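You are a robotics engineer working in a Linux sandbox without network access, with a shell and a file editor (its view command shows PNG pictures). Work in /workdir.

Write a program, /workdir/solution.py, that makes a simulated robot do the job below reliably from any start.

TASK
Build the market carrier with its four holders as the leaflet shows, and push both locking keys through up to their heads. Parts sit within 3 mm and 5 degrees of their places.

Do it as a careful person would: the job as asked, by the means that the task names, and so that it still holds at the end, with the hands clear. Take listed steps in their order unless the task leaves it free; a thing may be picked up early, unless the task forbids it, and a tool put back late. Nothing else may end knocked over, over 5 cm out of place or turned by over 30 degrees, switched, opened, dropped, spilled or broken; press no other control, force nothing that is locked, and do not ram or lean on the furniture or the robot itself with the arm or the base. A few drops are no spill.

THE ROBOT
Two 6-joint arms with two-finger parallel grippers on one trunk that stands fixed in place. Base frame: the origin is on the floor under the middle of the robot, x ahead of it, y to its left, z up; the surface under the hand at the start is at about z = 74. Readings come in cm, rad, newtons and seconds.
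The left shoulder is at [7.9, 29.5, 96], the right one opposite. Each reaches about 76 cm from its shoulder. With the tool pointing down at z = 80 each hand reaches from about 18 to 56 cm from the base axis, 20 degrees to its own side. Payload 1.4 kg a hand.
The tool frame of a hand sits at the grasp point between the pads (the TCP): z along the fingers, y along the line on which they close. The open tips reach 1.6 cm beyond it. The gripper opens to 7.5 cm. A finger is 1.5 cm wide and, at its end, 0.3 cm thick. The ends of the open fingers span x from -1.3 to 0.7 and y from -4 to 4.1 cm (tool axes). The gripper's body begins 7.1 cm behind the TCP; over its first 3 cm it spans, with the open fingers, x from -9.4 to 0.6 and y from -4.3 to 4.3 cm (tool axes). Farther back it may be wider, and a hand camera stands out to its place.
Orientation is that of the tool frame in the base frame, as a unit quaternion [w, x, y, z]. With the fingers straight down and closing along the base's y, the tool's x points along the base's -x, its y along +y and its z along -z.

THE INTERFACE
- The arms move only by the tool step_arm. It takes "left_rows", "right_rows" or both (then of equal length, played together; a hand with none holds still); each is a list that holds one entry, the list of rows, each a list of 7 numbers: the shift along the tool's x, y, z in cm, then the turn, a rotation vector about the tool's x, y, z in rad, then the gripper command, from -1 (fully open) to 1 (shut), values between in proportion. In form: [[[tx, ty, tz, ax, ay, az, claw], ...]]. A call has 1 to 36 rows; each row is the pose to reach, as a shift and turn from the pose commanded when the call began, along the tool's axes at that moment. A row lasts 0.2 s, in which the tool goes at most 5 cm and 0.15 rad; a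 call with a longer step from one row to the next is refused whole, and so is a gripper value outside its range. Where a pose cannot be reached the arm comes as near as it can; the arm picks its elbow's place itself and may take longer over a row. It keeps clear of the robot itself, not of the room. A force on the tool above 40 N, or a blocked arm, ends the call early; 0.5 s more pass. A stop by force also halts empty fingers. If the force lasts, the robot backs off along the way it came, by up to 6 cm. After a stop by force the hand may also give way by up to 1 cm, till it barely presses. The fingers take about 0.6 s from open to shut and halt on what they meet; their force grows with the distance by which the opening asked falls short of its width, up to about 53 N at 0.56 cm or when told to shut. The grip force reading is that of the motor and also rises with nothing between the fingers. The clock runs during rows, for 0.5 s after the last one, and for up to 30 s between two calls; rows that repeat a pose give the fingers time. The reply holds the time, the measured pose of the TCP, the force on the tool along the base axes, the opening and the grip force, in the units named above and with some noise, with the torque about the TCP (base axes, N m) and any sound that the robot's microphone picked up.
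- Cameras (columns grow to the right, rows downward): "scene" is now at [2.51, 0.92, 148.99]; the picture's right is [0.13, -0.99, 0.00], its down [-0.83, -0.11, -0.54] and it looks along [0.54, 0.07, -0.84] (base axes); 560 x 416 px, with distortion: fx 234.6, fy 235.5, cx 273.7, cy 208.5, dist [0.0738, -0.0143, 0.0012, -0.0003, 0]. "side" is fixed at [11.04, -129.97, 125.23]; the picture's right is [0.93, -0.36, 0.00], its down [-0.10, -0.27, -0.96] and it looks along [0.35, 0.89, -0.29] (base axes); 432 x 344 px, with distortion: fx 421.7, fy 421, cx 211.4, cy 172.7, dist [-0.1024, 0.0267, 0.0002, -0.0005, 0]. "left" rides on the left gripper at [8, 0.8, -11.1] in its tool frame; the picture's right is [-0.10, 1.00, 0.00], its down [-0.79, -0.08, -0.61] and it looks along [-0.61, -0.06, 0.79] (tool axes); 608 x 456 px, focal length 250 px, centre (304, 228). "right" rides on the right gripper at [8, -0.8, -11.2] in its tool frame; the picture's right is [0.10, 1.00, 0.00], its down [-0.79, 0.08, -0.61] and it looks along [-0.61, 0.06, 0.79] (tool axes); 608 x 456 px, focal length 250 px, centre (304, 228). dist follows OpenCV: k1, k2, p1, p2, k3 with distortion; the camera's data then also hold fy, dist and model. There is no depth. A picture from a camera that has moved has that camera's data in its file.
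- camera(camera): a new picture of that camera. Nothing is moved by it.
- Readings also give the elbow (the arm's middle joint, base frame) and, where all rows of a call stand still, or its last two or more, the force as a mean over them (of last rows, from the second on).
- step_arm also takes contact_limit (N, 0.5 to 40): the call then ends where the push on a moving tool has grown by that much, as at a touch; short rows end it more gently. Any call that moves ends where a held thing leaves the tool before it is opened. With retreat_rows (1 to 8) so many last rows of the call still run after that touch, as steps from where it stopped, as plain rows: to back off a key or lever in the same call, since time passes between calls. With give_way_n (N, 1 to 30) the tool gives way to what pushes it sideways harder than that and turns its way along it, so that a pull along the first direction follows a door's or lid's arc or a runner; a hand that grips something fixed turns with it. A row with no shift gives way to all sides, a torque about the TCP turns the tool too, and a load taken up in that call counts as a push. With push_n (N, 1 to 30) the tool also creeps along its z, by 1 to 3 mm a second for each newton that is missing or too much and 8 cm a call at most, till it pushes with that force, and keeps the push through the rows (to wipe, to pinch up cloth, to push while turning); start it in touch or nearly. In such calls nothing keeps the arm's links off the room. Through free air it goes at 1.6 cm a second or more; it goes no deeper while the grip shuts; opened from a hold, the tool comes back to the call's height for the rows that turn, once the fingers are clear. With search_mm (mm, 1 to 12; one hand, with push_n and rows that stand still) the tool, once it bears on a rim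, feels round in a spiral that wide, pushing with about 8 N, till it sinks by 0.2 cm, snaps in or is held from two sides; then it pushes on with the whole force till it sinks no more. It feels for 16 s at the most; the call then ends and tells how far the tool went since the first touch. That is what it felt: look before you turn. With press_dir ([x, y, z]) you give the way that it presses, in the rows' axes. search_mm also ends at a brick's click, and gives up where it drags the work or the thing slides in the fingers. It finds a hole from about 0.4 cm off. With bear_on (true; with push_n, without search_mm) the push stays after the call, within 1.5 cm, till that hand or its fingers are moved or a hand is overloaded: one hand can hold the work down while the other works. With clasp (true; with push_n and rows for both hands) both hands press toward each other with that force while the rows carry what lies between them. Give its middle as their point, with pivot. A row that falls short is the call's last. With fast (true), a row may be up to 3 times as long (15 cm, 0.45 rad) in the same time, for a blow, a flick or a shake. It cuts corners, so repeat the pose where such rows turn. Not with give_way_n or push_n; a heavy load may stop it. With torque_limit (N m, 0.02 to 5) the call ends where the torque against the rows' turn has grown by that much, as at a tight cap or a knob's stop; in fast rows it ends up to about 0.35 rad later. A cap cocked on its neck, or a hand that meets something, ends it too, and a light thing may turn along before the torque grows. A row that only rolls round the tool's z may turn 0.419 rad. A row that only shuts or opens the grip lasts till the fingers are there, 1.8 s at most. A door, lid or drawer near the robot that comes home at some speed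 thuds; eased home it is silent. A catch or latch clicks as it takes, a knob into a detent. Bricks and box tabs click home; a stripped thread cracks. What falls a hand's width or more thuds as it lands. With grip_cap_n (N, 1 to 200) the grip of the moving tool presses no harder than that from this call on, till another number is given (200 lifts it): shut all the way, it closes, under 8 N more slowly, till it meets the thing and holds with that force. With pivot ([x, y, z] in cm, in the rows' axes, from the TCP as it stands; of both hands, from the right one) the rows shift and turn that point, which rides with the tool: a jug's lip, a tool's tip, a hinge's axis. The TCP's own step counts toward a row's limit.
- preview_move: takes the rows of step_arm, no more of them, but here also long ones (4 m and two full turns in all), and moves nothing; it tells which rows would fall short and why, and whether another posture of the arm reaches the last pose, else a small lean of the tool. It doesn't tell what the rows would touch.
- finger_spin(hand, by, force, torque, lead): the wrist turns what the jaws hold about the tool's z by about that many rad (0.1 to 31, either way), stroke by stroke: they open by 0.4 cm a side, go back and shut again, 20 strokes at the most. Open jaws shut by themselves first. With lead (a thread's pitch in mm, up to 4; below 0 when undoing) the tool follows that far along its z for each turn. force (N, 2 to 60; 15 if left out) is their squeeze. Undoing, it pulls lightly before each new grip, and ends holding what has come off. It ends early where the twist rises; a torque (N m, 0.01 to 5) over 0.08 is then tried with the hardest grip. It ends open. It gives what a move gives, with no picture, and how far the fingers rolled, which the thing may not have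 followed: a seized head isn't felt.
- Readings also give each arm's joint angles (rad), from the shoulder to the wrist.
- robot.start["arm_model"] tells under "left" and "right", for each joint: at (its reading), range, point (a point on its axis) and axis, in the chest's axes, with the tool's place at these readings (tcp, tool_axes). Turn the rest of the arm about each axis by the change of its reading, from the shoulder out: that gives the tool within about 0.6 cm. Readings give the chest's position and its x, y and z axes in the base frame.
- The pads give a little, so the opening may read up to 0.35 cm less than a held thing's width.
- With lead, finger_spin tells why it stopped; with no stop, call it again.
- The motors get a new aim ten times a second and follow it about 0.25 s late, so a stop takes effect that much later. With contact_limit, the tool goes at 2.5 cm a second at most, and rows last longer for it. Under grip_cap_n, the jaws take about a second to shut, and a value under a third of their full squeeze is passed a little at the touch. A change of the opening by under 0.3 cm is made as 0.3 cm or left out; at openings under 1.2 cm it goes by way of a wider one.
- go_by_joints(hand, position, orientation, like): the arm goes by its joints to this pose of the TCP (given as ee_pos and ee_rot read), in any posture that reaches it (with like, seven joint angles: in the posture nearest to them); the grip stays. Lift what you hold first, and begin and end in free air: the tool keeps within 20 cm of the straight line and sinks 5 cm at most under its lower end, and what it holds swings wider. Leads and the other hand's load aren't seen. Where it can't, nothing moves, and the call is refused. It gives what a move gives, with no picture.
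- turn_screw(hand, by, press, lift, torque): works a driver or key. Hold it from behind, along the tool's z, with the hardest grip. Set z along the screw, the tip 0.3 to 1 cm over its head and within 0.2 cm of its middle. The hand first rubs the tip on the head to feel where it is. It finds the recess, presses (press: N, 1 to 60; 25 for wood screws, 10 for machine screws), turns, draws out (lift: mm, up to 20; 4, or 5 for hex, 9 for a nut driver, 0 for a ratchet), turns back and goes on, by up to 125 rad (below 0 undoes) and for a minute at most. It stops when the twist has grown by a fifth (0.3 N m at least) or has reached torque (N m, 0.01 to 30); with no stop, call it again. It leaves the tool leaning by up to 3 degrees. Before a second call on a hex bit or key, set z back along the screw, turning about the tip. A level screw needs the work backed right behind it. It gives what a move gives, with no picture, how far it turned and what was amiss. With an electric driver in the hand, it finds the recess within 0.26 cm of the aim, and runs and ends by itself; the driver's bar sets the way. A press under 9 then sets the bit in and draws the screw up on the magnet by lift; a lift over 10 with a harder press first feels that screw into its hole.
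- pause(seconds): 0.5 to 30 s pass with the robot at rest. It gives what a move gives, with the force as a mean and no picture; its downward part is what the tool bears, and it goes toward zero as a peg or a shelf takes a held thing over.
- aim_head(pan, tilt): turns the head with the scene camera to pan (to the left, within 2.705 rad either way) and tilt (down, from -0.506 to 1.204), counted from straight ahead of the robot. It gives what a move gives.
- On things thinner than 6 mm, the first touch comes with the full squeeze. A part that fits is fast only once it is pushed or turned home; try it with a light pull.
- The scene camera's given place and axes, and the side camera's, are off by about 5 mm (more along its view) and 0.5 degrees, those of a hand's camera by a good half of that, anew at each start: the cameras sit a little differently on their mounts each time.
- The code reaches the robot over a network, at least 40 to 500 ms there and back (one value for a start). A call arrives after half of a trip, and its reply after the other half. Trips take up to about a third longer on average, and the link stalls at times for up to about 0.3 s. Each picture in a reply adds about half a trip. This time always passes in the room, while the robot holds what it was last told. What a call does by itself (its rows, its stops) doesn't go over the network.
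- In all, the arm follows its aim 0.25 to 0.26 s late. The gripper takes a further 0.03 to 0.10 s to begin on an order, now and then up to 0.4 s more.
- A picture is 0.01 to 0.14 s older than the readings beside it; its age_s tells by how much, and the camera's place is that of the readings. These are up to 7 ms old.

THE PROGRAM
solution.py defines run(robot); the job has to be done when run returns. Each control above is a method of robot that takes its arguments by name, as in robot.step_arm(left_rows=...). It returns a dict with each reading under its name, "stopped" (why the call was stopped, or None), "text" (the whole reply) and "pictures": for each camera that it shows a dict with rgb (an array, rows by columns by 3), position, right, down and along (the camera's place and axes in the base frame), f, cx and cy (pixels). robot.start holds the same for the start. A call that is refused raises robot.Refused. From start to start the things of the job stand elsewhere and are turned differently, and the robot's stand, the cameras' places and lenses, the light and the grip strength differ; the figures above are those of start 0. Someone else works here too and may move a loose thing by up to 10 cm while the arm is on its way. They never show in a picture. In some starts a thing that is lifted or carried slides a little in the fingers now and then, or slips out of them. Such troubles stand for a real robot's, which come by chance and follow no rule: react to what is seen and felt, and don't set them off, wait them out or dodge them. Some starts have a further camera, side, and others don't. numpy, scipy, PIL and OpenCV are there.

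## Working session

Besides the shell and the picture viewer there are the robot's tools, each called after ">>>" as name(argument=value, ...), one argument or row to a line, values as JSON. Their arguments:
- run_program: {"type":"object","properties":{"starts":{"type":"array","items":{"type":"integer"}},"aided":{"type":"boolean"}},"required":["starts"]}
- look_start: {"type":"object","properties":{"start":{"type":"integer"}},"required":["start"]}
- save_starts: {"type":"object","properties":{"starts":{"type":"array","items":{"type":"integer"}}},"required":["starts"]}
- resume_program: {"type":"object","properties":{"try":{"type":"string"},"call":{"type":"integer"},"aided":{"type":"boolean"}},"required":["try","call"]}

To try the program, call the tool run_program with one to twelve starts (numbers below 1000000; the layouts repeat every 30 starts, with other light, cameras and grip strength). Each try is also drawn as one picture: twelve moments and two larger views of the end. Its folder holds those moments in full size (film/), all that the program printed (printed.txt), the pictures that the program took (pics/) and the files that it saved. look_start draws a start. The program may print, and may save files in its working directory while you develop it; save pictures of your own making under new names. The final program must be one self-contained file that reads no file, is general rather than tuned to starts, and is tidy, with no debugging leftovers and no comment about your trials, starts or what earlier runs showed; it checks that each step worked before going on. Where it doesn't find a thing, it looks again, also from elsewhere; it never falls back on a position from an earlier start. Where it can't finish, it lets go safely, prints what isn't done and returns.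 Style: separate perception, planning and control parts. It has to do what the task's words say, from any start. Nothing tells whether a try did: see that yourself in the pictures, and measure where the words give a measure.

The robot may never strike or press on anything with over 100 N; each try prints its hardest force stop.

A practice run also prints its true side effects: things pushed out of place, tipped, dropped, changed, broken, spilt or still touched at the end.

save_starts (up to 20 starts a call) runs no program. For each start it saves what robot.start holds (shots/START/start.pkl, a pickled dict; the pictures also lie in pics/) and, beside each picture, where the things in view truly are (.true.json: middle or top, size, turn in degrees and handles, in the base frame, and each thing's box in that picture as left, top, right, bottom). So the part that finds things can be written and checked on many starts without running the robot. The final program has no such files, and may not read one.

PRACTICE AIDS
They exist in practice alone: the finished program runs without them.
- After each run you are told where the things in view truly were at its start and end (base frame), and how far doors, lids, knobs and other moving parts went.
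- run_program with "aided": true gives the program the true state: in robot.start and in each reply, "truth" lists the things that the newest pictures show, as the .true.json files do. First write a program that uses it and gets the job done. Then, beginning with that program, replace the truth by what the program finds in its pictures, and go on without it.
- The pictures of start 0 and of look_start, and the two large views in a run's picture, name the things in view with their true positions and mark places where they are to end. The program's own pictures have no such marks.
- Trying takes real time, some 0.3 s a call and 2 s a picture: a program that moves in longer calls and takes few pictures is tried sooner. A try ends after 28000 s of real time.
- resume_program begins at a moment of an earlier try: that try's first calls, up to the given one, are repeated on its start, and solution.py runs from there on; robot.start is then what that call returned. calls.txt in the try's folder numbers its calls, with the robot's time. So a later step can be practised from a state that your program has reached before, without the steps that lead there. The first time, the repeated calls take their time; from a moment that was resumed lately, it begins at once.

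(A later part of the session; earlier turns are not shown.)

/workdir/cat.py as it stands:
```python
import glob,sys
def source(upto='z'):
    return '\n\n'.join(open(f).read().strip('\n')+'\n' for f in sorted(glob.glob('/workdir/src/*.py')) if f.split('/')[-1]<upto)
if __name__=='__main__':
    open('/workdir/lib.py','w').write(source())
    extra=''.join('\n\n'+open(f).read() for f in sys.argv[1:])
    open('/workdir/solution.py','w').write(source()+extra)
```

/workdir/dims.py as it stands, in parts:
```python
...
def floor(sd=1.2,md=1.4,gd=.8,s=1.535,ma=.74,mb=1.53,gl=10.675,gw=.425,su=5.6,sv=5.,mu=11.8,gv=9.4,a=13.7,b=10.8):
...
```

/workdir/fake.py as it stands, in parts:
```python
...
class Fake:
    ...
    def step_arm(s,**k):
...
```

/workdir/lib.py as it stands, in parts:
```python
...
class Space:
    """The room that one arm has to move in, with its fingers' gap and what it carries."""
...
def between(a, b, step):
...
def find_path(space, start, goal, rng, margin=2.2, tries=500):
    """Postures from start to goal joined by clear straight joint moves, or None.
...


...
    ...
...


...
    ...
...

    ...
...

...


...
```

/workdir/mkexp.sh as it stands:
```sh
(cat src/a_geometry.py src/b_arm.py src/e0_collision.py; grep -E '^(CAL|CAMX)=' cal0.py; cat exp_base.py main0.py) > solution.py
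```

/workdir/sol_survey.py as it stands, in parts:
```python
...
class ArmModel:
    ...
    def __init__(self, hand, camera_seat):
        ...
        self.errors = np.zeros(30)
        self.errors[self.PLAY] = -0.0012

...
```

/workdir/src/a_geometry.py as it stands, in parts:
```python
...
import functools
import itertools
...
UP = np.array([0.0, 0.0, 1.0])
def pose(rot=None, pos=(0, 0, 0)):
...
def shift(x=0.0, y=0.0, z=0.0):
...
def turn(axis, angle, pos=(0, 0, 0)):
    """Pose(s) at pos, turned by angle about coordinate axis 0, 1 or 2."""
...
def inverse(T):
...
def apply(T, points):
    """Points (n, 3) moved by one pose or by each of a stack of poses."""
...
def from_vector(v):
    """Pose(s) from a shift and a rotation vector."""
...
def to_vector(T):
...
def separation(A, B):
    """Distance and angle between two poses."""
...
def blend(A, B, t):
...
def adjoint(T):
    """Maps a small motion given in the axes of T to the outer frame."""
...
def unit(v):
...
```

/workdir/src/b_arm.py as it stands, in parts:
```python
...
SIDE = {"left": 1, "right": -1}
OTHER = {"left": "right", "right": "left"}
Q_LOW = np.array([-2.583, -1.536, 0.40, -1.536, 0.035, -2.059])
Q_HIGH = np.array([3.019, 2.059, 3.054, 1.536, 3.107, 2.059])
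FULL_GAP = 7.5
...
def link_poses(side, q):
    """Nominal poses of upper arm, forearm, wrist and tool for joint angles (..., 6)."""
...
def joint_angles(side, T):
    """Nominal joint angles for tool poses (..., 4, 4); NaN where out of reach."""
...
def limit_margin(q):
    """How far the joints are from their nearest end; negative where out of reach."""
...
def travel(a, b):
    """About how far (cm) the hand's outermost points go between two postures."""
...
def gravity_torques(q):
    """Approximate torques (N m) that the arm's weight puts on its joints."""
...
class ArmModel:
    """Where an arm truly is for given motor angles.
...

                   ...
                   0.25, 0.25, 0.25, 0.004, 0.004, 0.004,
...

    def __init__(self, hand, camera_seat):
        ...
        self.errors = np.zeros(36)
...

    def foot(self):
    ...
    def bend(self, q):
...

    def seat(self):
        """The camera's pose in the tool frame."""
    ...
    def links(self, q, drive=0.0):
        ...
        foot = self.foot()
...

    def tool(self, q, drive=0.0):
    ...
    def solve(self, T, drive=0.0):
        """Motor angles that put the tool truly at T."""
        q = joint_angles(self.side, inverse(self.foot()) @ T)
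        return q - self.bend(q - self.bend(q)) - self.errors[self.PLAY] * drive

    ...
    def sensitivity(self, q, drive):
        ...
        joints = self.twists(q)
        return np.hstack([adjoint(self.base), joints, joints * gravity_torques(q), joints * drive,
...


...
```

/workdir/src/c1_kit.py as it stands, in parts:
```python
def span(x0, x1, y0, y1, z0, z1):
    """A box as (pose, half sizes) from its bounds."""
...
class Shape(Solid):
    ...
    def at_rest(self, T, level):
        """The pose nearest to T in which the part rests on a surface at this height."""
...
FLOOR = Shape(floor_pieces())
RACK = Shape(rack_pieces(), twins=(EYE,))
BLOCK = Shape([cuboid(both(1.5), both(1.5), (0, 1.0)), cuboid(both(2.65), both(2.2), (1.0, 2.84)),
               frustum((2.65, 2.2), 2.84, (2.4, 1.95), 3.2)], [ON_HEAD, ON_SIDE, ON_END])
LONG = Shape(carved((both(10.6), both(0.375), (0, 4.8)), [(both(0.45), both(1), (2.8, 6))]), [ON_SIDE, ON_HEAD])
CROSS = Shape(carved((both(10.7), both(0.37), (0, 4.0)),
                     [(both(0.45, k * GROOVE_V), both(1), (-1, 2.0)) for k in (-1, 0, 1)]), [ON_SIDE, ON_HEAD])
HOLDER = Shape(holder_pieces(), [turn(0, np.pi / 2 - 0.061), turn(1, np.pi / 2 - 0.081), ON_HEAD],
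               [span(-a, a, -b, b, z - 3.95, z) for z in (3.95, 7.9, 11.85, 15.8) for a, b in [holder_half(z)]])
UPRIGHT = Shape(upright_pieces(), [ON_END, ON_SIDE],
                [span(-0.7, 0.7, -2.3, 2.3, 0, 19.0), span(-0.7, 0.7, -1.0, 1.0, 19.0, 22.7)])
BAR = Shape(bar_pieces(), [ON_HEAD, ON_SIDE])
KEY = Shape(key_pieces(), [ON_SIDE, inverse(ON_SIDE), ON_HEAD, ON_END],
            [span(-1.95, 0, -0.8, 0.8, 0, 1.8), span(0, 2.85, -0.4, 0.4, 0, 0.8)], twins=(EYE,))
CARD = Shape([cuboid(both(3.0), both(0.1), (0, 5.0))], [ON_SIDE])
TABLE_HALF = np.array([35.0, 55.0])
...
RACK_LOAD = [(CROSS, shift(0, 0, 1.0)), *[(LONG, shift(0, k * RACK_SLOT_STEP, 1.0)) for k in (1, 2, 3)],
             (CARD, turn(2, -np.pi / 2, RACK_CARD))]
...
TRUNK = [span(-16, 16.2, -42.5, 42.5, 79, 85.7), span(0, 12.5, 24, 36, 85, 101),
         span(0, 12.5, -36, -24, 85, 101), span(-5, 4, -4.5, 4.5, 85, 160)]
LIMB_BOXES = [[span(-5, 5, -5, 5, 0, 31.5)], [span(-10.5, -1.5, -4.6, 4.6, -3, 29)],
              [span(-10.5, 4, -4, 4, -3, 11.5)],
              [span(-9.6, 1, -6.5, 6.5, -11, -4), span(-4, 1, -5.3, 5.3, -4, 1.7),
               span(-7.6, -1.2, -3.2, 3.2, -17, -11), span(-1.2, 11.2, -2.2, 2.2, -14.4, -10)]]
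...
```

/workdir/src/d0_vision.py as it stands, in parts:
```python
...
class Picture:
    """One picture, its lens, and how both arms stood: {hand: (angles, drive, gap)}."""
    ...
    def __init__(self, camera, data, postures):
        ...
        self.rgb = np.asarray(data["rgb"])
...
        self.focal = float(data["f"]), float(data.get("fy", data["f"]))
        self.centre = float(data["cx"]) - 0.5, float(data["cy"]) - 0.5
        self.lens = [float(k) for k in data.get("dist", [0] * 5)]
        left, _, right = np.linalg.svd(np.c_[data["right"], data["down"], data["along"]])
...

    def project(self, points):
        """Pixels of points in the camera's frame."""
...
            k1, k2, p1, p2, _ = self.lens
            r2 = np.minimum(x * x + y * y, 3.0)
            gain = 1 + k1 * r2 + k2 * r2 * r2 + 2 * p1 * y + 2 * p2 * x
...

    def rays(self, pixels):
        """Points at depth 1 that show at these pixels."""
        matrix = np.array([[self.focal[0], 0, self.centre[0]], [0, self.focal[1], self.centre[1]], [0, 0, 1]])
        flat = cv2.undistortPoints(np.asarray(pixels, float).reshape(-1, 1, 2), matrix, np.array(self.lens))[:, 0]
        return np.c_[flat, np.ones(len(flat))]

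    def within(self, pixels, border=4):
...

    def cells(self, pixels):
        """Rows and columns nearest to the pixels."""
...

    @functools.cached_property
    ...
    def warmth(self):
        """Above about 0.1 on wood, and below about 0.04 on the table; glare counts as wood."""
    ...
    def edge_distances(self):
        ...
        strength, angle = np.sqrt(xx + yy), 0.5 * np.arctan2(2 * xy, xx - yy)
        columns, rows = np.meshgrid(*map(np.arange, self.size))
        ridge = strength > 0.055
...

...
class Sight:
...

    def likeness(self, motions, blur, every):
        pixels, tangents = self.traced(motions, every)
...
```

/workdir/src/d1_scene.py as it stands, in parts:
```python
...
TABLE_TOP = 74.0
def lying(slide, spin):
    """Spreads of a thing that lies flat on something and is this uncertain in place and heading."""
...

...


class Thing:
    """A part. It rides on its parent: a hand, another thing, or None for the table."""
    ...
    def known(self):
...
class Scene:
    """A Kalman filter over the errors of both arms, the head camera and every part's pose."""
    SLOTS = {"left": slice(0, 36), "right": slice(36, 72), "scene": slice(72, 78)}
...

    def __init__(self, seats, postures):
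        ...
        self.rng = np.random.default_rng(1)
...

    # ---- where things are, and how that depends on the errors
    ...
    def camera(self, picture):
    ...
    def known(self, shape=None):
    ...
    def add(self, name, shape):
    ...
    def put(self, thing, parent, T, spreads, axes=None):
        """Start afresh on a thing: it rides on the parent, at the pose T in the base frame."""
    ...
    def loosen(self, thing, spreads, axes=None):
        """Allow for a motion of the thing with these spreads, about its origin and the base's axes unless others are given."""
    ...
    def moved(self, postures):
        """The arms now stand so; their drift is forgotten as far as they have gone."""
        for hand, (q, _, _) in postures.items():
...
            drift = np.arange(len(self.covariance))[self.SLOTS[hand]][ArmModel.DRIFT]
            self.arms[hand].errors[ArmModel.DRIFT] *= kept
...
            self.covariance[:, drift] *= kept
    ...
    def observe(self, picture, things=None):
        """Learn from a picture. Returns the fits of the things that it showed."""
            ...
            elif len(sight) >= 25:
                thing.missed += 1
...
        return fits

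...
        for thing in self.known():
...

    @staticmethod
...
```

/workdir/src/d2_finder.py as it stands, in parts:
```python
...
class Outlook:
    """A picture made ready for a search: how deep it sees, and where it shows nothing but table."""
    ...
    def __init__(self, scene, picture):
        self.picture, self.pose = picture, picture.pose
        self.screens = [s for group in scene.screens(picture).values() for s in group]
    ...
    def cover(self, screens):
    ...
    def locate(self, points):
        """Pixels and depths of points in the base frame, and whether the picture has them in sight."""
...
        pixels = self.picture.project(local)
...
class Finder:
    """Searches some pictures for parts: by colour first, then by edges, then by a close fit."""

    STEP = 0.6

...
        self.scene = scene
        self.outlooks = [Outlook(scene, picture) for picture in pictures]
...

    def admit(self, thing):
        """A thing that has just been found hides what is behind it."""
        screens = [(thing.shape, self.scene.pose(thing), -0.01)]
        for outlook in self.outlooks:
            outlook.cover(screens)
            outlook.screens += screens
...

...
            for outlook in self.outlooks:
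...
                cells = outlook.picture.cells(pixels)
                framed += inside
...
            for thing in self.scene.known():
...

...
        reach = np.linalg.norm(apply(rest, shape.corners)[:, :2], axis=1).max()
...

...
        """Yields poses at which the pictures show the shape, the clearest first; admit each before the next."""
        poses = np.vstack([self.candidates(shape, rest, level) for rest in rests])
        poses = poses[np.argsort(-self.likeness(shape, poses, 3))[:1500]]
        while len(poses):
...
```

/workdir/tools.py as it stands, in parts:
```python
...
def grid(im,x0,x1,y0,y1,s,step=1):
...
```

```bash
cd /workdir; python3 - <<'E'
s=open('src/b_arm.py').read()
s=s.replace('''                   0.04, 0.04, 0.04, 0.0012, 0.0012, 0.0012]
    WRIST = shift(-4.4, 0, -16.65)
''','''                   0.0014, 0.0012, 0.0014, 0.0016, 0.0016, 0.0018]
''').replace('''        return self.errors[self.ZERO] + self.errors[self.SAG] * gravity_torques(q)

    def drift(self):
        return self.WRIST @ from_vector(self.errors[self.DRIFT]) @ inverse(self.WRIST)
''','''        return self.errors[self.ZERO] + self.errors[self.DRIFT] + self.errors[self.SAG] * gravity_torques(q)
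''').replace('''        *limbs, tool = link_poses(self.side, q + self.bend(q) + self.errors[self.PLAY] * drive)
        return [foot @ T for T in limbs + [tool @ self.drift()]]
''','''        return [foot @ T for T in link_poses(self.side, q + self.bend(q) + self.errors[self.PLAY] * drive)]
''').replace("inverse(self.foot()) @ T @ inverse(self.drift()))","inverse(self.foot()) @ T)").replace('''joints * drive,
                          np.zeros((6, 6)), adjoint(self.tool(q, drive) @ self.WRIST)])''','''joints * drive,
                          np.zeros((6, 6)), joints])''').replace("self.errors[self.PLAY] = -0.0012","self.errors[self.PLAY] = (-0.002, -0.001, 0, 0, 0, 0)")
open('src/b_arm.py','w').write(s)
s=open('src/d1_scene.py').read()
s=s.replace('''            kept = np.exp(-travel(q, self.postures[hand][0]) / 25)
''','''            before = self.postures[hand][0]
            kept = np.exp(-np.abs(q - before) / 0.1 - travel(q, before) / 40)
''').replace("self.covariance[drift] *= kept","self.covariance[drift] *= kept[:, None]")
s=s.replace('''        spreads = np.r_[ArmModel.SPREAD, ArmModel.SPREAD, 0.5, 0.5, 0.9, [0.009] * 3, np.zeros(6 * self.ROOM_FOR)]
        self.covariance = np.diag(spreads ** 2)
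''','''        self.covariance = np.diag(self.SPREAD ** 2)
''').replace('''    ROOM_FOR = 24
''','''    SPREAD = np.r_[ArmModel.SPREAD, ArmModel.SPREAD, 0.5, 0.5, 0.9, [0.009] * 3, np.zeros(6 * 20)]
''')
s=s.replace('''                thing.missed += 1
        return fits
''','''                thing.missed += 1
        picture.pose = self.camera(picture)
        return fits

    def review(self, pictures):
        """Learn everything anew from these pictures, starting from the present estimate."""
        now = self.postures
        self.covariance = np.diag(self.SPREAD ** 2)
        for thing in self.known():
            self.loosen(thing, IN_RACK if thing.parent else lying(0.3, 0.3 / thing.shape.radius))
        for picture in pictures:
            self.moved(picture.postures)
            self.observe(picture)
        self.moved(now)
''').replace('''class Thing:''','''IN_RACK = np.array([0.1, 0.08, 0.02, 0.03, 0.03, 0.006])


class Thing:''')
open('src/d1_scene.py','w').write(s)
s=open('src/d0_vision.py').read()
s=s.replace('''        self.given = pose(left @ right, data["position"])''','''        self.pose = self.given = pose(left @ right, data["position"])''')
a=s.index('    def project'); b=s.index('    def rays')
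s=s[:a]+'''    def project(self, points):
        """Pixels of points in the camera's frame."""
        scale = 1 / np.maximum(points[..., 2], 0.5)
        x, y = points[..., 0] * scale, points[..., 1] * scale
        if any(self.lens):
            k1, k2, p1, p2, _ = self.lens
            r2 = np.minimum(x * x + y * y, 3.0)
            gain = 1 + k1 * r2 + k2 * r2 * r2 + 2 * p1 * y + 2 * p2 * x
            x, y = x * gain + p2 * r2, y * gain + p1 * r2
        return np.stack([x * self.focal[0] + self.centre[0], y * self.focal[1] + self.centre[1]], -1)

'''+s[b:]
s=s.replace('''        return ((pixels >= border) & (pixels <= self.size - 1 - border)).all(-1)
''','''        x, y = pixels[..., 0], pixels[..., 1]
        return (x >= border) & (y >= border) & (x < self.size[0] - border) & (y < self.size[1] - border)
''').replace('''        cells = np.clip(pixels + 0.5, 0, self.size - 1).astype(int)
        return cells[..., 1], cells[..., 0]
''','''        return tuple(np.clip((pixels[..., k] + 0.5).astype(np.int32), 0, self.size[k] - 1) for k in (1, 0))
''').replace("self.size = np.array(self.rgb.shape[1::-1])","self.size = self.rgb.shape[1::-1]").replace('''np.array([data["f"], data.get("fy", data["f"])])''','''float(data["f"]), float(data.get("fy", data["f"]))''').replace('''np.array([data["cx"], data["cy"]]) - 0.5''','''float(data["cx"]) - 0.5, float(data["cy"]) - 0.5''').replace('''np.array(data.get("dist", np.zeros(5)), float)''','''[float(k) for k in data.get("dist", [0] * 5)]''').replace("matrix, self.lens)","matrix, np.array(self.lens))").replace("np.meshgrid(*map(np.arange, self.size.astype(np.float32)))","np.meshgrid(*map(np.arange, self.size))")
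open('src/d0_vision.py','w').write(s)
s=open('src/d2_finder.py').read()
s=s.replace("picture, scene.camera(picture)","picture, picture.pose").replace("local = apply(inverse(self.pose), points.reshape(-1, 3)).reshape(points.shape)","""back = np.float32(inverse(self.pose))
        local = (np.float32(points).reshape(-1, 3) @ back[:3, :3].T + back[:3, 3]).reshape(points.shape)""")
a=s.index('    STEP = 0.6'); b=s.index('    def likeness')
s=s[:a]+'''    STEP = 0.6

    def __init__(self, scene, pictures, bounds):
        self.scene = scene
        self.outlooks = [Outlook(scene, picture) for picture in pictures]
        self.grid = np.stack(np.meshgrid(*[np.arange(a, b, self.STEP) for a, b in bounds], [0.0], indexing="ij"), -1)[:, :, 0]
        self.layers = {}

    def admit(self, thing):
        """A thing that has just been found hides what is behind it."""
        screens = [(thing.shape, self.scene.pose(thing), -0.01)]
        for outlook in self.outlooks:
            outlook.cover(screens)
            outlook.screens += screens
        self.layers = {}

    def layer(self, height):
        """For the grid at about this height: the share of pictures that show unexplained wood; -inf where none can be."""
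        index = round(height / self.STEP)
        if index not in self.layers:
            points = self.grid + UP * index * self.STEP
            framed, against, shown, support = np.zeros((4, *self.grid.shape[:2]))
            for outlook in self.outlooks:
                pixels, deep, inside, in_sight = outlook.locate(points)
                cells = outlook.picture.cells(pixels)
                framed += inside
                against += inside & (outlook.bareness[cells] > 1 + 0.7 * outlook.picture.focal[0] / np.maximum(deep, 3))
                shown += in_sight
                support += in_sight * np.clip((outlook.picture.warmth[cells] - 0.04) / 0.1, 0, 1)
            possible = against <= framed // 6
            for thing in self.scene.known():
                local = apply(inverse(self.scene.pose(thing)), points[possible])
                possible[possible] = ((local < thing.shape.low + 0.5) | (local > thing.shape.high - 0.5)).any(1)
            self.layers[index] = np.where(possible, support / (shown + 0.5), -np.inf)
        return self.layers[index]

    def candidates(self, shape, rest, level):
        """Poses of the resting shape that the pictures' colours allow."""
        middle = apply(rest, shape.middle)
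        rest = shift(-middle[0], -middle[1], level) @ rest
        reach = np.linalg.norm(apply(rest, shape.corners)[:, :2], axis=1).max()
        sweep = np.pi if len(shape.twins) > 1 and abs(rest[2, 2]) > 0.99 else 2 * np.pi
        border, (rows, columns) = int(reach / self.STEP) + 2, self.grid.shape[:2]
        layers = [np.pad(self.layer(z), border, constant_values=-np.inf) for z in apply(rest, shape.inner)[:, 2]]
        poses, merits = [], []
        for T in turn(2, np.linspace(0, sweep, int(sweep * reach / 0.8) + 1, endpoint=False)) @ rest:
            offsets = np.round(apply(T, shape.inner)[:, :2] / self.STEP).astype(int) + border
            merit = sum(layer[i:i + rows, j:j + columns] for layer, (i, j) in zip(layers, offsets)) / len(layers)
            poses.append(turn(2, np.zeros((merit > 0.3).sum()), self.grid[merit > 0.3]) @ T)
            merits.append(merit[merit > 0.3])
        return np.vstack(poses)[np.argsort(-np.concatenate(merits))[:15000]]

'''+s[b:]
s=s.replace("def find(self, shape, bounds, rests, level=TABLE_TOP):","def find(self, shape, rests, level=TABLE_TOP):").replace("self.candidates(shape, rest, bounds, level)","self.candidates(shape, rest, level)").replace("3))[:3000]]","3))[:1500]]")
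open('src/d2_finder.py','w').write(s)
E
cat > src/f0_arm.py <<'E'
# ======================================================================================
# Control: driving the arms
# ======================================================================================

class Trouble(Exception):
    """A move or a step did not work out; the message says which."""


def read_pose(reply, hand):
    w, x, y, z = reply[hand + "_ee_rot"]
    return pose(Rotation.from_quat([x, y, z, w]).as_matrix(), reply[hand + "_ee_pos"])


class Friction:
    """How far each joint comes to rest short of its command, learned from the moves so far."""

    def __init__(self):
        self.weights = 1e-3 * np.array([(5.5, 0, 0), (4, 2, 0), (10, 1, -0.7), (14, 0, 0), (15, 0, 0), (13, 0, 0)])
        self.covariance = np.tile(np.diag(np.array([5e-3, 1e-3, 0.7e-3]) ** 2), (6, 1, 1))

    @staticmethod
    def features(q, way):
        torques = gravity_torques(q)
        return np.stack([way, way * np.abs(torques), torques], -1)

    def lag(self, q, way):
        return (self.features(q, way) * self.weights).sum(-1)

    def learn(self, q, way, lag):
        features = self.features(q, way) * (np.abs(way) > 0.95)[:, None]
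        reach = np.einsum("jab,jb->ja", self.covariance, features)
        gain = reach / ((reach * features).sum(1) + 4.5e-3 ** 2)[:, None]
        self.weights += gain * np.clip(lag - self.lag(q, way), -0.015, 0.015)[:, None]
        self.covariance -= gain[:, :, None] * reach[:, None]


class Arm:
    """One arm. It is commanded in motor angles, which go to the robot as rows of tool poses."""

    def __init__(self, rig, hand, reply):
        self.rig, self.hand, self.side = rig, hand, SIDE[hand]
        self.aim = read_pose(reply, hand)
        self.q, self.drive = joint_angles(self.side, self.aim), np.zeros(6)
        self.friction = Friction()
        self.read(reply)
        self.opening = self.gap

    def read(self, reply):
        self.reading = read_pose(reply, self.hand)
        q = joint_angles(self.side, self.reading)
        self.drive = np.clip(self.drive + np.where(np.abs(q - self.q) > 0.0015, (q - self.q) / 0.0025, 0), -1, 1)
        self.q, self.gap = q, reply[self.hand + "_finger_gap"]
        self.force = np.array(reply[self.hand + "_contact_force"])

    @property
    def model(self):
        return self.rig.scene.arms[self.hand]

    @property
    def command(self):
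        return joint_angles(self.side, self.aim)

    def tool(self):
        return self.model.tool(self.q, self.drive)

    def play(self, postures, **options):
        """Command these motor angles, one to a row. Returns whether all rows ran."""
        poses = [self.aim]
        for T in link_poses(self.side, np.clip(postures, Q_LOW + 0.01, Q_HIGH - 0.01))[3]:
            distance, angle = separation(poses[-1], T)
            count = int(max(distance / 4.8, angle / 0.145)) + 1
            poses += list(blend(poses[-1], T, np.arange(1, count + 1) / count))
        claw = np.clip(1 - 2 * self.opening / FULL_GAP, -1, 1)
        for first in range(1, len(poses), 36):
            batch = np.array(poses[first:first + 36])
            rows = np.c_[to_vector(inverse(self.aim) @ batch), np.full(len(batch), claw)]
            reply = self.rig.robot.step_arm(**{self.hand + "_rows": [rows.tolist()]}, **options)
            self.aim = batch[-1]
            self.rig.note(reply)
            if reply["stopped"] or any("out of reach" in key for key in reply):
                self.aim = self.reading
                return False
        return True

    def follow(self, postures, **options):
        """Pass through these motor angles, leading each joint by its friction, and come to rest."""
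        steps = np.diff(np.vstack([self.q, postures]), axis=0)
        ways = np.tanh(steps / 0.0012)
        commands = postures + self.friction.lag(postures, ways)
        start = self.q
        if not self.play(np.vstack([commands, commands[-1:]]), **options):
            raise Trouble(f"the {self.hand} arm was stopped on its way")
        self.drive = np.where(np.abs(ways[-1]) > 0.95, np.sign(ways[-1]), self.drive)
        if travel(start, self.q) > 10:
            self.friction.learn(self.q, ways[-1], self.command - self.q)
        self.rig.note()

    def set_opening(self, opening, **options):
        self.opening = opening
        self.play([self.command] * 4, **options)


class Rig:
    """The robot, and what its cameras have told about the scene."""

    def __init__(self, robot):
        self.robot = robot
        start = robot.start
        self.arms = {hand: Arm(self, hand, start) for hand in SIDE}
        seats = {hand: inverse(arm.reading) @ Picture(hand, start["pictures"][hand], None).given
                 for hand, arm in self.arms.items()}
        self.scene = Scene(seats, self.postures())

    def postures(self):
        return {hand: (arm.q, arm.drive, arm.gap) for hand, arm in self.arms.items()}

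    def note(self, reply=None):
        for arm in self.arms.values():
            if reply is not None:
                arm.read(reply)
        self.scene.moved(self.postures())

    def photo(self, camera):
        return Picture(camera, self.robot.camera(camera=camera)["pictures"][camera], self.postures())
E
cat > src/e2_planner.py <<'E'
# ======================================================================================
# Planning: where to look from, how to hold a part, and where to put it by
# ======================================================================================

PARKED = np.array([0, -0.6, 1.9, 0.7, np.pi / 2, 0])


def surroundings(middle):
    """The table with this middle, and the walls and the shelf that stand just beyond its edges."""
    (near, right), (far, left) = middle - TABLE_HALF, middle + TABLE_HALF
    return [span(near, far, right, left, 60, TABLE_TOP), span(-40, far + 20, left + 1, left + 20, 0, 200),
            span(far + 1, far + 20, right, left, 0, 200), span(middle[0] - 9, far, right - 30, right - 3, 0, 200)]


def timed(space, path):
    """Postures along the path, one to a row: slow at its ends, at its corners and where it is tight."""
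    q = np.vstack([path[0]] + [between(a, b, 0.5)[1:] for a, b in zip(path, path[1:])])
    along = np.r_[0, np.cumsum(travel(q[:-1], q[1:]))]
    speed = np.interp(along, along[::4], np.clip(0.7 + 1.2 * space.gaps(q[::4]), 1.0, 5.0))
    for corner in path:
        speed[travel(q, corner).argmin()] = 1.5
    speed[[0, -1]] = 1.0
    speed = np.sqrt((speed ** 2 + 2.0 * np.abs(along[:, None] - along)).min(1))
    time = np.r_[0, np.cumsum(np.diff(along) / speed[1:])]
    rows = np.linspace(0, time[-1], int(time[-1]) + 2)[1:]
    return np.transpose([np.interp(rows, time, column) for column in q.T])


class Planner:
    def __init__(self, scene):
        self.scene, self.rng = scene, np.random.default_rng(2)
        self.room = [span(14, 110, -70, 70, 60, TABLE_TOP), span(0, 110, 48, 70, 0, 200), span(35, 110, -70, -49, 0, 200)]
        self.unexplored = [span(14, 110, -70, 70, 60, 100.5)]

    def boxes(self, without=()):
        """The room, and the things that aren't in a hand or left out."""
        return self.room + self.unexplored + [
            (self.scene.pose(thing) @ T, half) for thing in self.scene.known()
            if thing not in without and thing.parent not in SIDE for T, half in thing.shape.boxes]

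    def held(self, hand):
        return next((thing for thing in self.scene.known() if thing.parent == hand), None)

    def space(self, hand, gap, without=(), other_q=None):
        """The room for one arm and its load, with the other arm as it stands or at other_q."""
        other = OTHER[hand]
        links = self.scene.arms[other].links(self.scene.postures[other][0] if other_q is None else other_q)
        robot = TRUNK + [(link @ T, half) for link, boxes in zip(links, LIMB_BOXES) for T, half in boxes]
        load, beside = self.held(hand), self.held(other)
        if beside is not None and beside not in without:
            robot += [(links[3] @ beside.local @ T, half) for T, half in beside.shape.boxes]
        spheres = load and np.c_[apply(load.local, load.shape.spheres[:, :3]), load.shape.spheres[:, 3]]
        return Space(self.scene.arms[hand], self.boxes(without), robot, gap, spheres)

    def viewpoints(self, hand, target, side, distance, scatter=0.2):
        """Clear postures whose camera sees the target from about that side and distance, the best first."""
        count, model = 1500, self.scene.arms[hand]
        sides = unit(unit(side) + scatter * self.rng.normal(size=(count, 3)))
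        distances = distance * self.rng.uniform(0.85, 1.3, count)
        rays = unit(self.rng.uniform((-0.45, -0.55, 1), (0.45, -0.25, 1), (count, 3)))
        aiming = unit(rays - sides) * np.pi
        cameras = (from_vector(np.c_[target + sides * distances[:, None], aiming])
                   @ from_vector(np.c_[0 * rays, rays * self.rng.uniform(-np.pi, np.pi, (count, 1))]))
        q = model.solve(cameras @ inverse(model.seat()))
        margins = limit_margin(q)
        costs = 4 * (1 - sides @ unit(side)) + distances / distance - np.minimum(margins, 0.4)
        chosen = np.flatnonzero(margins > 0.12)
        chosen = chosen[np.argsort(costs[chosen])[:300]]
        if not len(chosen):
            return q[:0]
        gaps = self.space(hand, self.scene.postures[hand][2]).gaps(q[chosen], 2.5)
        costs = costs[chosen] - 0.3 * gaps + travel(q[chosen], self.scene.postures[hand][0]) / 300
        return q[chosen[np.argsort(costs)[gaps[np.argsort(costs)] > 1.2]]]
E
cat > src/g0_survey.py <<'E'
# ======================================================================================
# The job: moving about and getting to know the table
# ======================================================================================

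LOOSE_KIT = [("holder", HOLDER, 4), ("upright", UPRIGHT, 2), ("handle bar", BAR, 1),
             ("seat block", BLOCK, 4), ("locking key", KEY, 2)]
NAMES = {LONG: "long divider", CROSS: "cross divider", CARD: "stall card", RACK: "rack", FLOOR: "carrier floor",
         **{shape: name for name, shape, _ in LOOSE_KIT}}


class Explorer:
    """Moves the arms through free air and looks at things."""

    def __init__(self, robot):
        self.rig = Rig(robot)
        self.scene, self.arms = self.rig.scene, self.rig.arms
        self.planner = Planner(self.scene)
        self.floor, self.rack = (self.scene.add(NAMES[shape], shape) for shape in (FLOOR, RACK))
        self.racked = [self.scene.add(NAMES[shape], shape) for shape, _ in RACK_LOAD]
        for name, shape, count in LOOSE_KIT:
            for _ in range(count):
                self.scene.add(name, shape)
        self.table = None

    def go(self, hand, q, without=()):
        """Take the arm to these motor angles on a clear path."""
        arm = self.arms[hand]
        space = self.planner.space(hand, max(arm.gap, arm.opening), without)
        path = find_path(space, arm.q, q, self.planner.rng)
        if path is None:
            raise Trouble(f"no clear path for the {hand} arm")
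        arm.follow(timed(space, path))

    def park(self, hand):
        if travel(self.arms[hand].q, PARKED) > 3:
            self.go(hand, PARKED)

    def look(self, camera):
        picture = self.rig.photo(camera)
        self.scene.observe(picture)
        return picture

    def look_from(self, hand, target, side, distance):
        """A picture of the target from about that side, or None where the camera can't get there."""
        for scatter in (0.15, 0.4):
            for q in self.planner.viewpoints(hand, np.asarray(target, float), side, distance, scatter)[:2]:
                with contextlib.suppress(Trouble):
                    self.go(hand, q)
                    return self.look(hand)
        return None

    def find_floor(self):
        for hand, arm in self.arms.items():
            arm.follow(np.linspace(arm.q, arm.q - (0, 0.4, 0, 0, 0, 0), 9)[1:])
            arm.opening = 0
        for hand in SIDE:
            self.park(hand)
        for pan, tilt in ((0, 0.95), (0.15, 0.85), (-0.15, 1.05)):
            self.rig.note(self.rig.robot.aim_head(pan=pan, tilt=tilt))
            picture = self.rig.photo("scene")
            for T in Finder(self.scene, [picture], ((15, 90), (-45, 45))).find(FLOOR, FLOOR.rests):
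                self.scene.put(self.floor, None, FLOOR.at_rest(T, TABLE_TOP), lying(1.0, 0.03))
                self.scene.observe(picture)
                return picture
        raise Trouble("the carrier floor is nowhere to be seen")

    def tour(self):
        """Pictures from high above: of the floor from several sides, then of the table's ends."""
        middle, pictures = self.scene.pose(self.floor)[:3, 3], []
        for hand, side in SIDE.items():
            for offset, way, distance in [((0, 0), (-0.2, 0.3), 42), ((-5, 0), (-0.7, 0), 42), ((-10, 8), (0.2, 0.3), 40),
                                          ((-12, 30), (0.3, -0.3), 42), ((5, 30), (-0.6, -0.4), 44),
                                          ((12, 38), (-0.3, -0.1), 40), ((-18, 35), (0, 0), 40)]:
                target = middle + (offset[0], side * offset[1], 0)
                pictures.append(self.look_from(hand, target, (way[0], side * way[1], 1), distance))
            self.park(hand)
        return [picture for picture in pictures if picture is not None]
E
sed -i 's/^import functools/import contextlib\nimport functools/' src/a_geometry.py
cat > m1.py <<'E'
import pickle
def strip(p):
    for k in ('colour','warmth','edge_distances'): p.__dict__.pop(k,None)
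    return dict(p.__dict__)
def run(robot):
    x=Explorer(robot); pics=[x.find_floor()]; pics+=x.tour()
    print(len(pics),x.floor.seen,x.floor.missed)
    for h in SIDE: print(np.round(x.arms[h].friction.weights.T*1e3,1).tolist())
    pickle.dump(dict(pics=[strip(p) for p in pics],seats={h:a.nominal_seat for h,a in x.scene.arms.items()},truth=robot.start.get('truth')),open('survey.pkl','wb'))
E
python3 cat.py m1.py; cat fake.py
```

```text
# kinematic stand-in: plays the rows exactly
exec(open('solution.py').read())
class Fake:
    def __init__(s):
        s.start=pickle.load(open('shots/2/start.pkl','rb')); s.r=dict(s.start); s.n=0; s.rows=0
    def step_arm(s,**k):
        r=dict(s.r); r['stopped']=None
        for h in SIDE:
            if h+'_rows' in k:
                T=pose(q2R(r[h+'_ee_rot']),r[h+'_ee_pos']); s.c=getattr(s,'c',{}); T=s.c.get(h,T)@from_vector(k[h+'_rows'][0][-1]); s.c[h]=T; s.rows+=len(k[h+'_rows'][0])
                q=joint_angles(SIDE[h],pose(q2R(r[h+'_ee_rot']),r[h+'_ee_pos']))
                T0=T@inverse(from_vector(k[h+'_rows'][0][-1]))
                for row in k[h+'_rows'][0]:
                    c=joint_angles(SIDE[h],T0@from_vector(row)); q=np.clip(q,c-FRIC,c+FRIC)
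                T=link_poses(SIDE[h],q)[3]
                q=Rotation.from_matrix(T[:3,:3]).as_quat(); r[h+'_ee_rot']=[q[3],*q[:3]]; r[h+'_ee_pos']=T[:3,3]
        s.r=r; s.n+=1; return r
    def camera(s,camera): return {'pictures':{camera:None}}
    def pause(s,seconds): return s.r
f=Fake(); t=time.time(); run(f); print(f.n,f.rows,time.time()-t)
```

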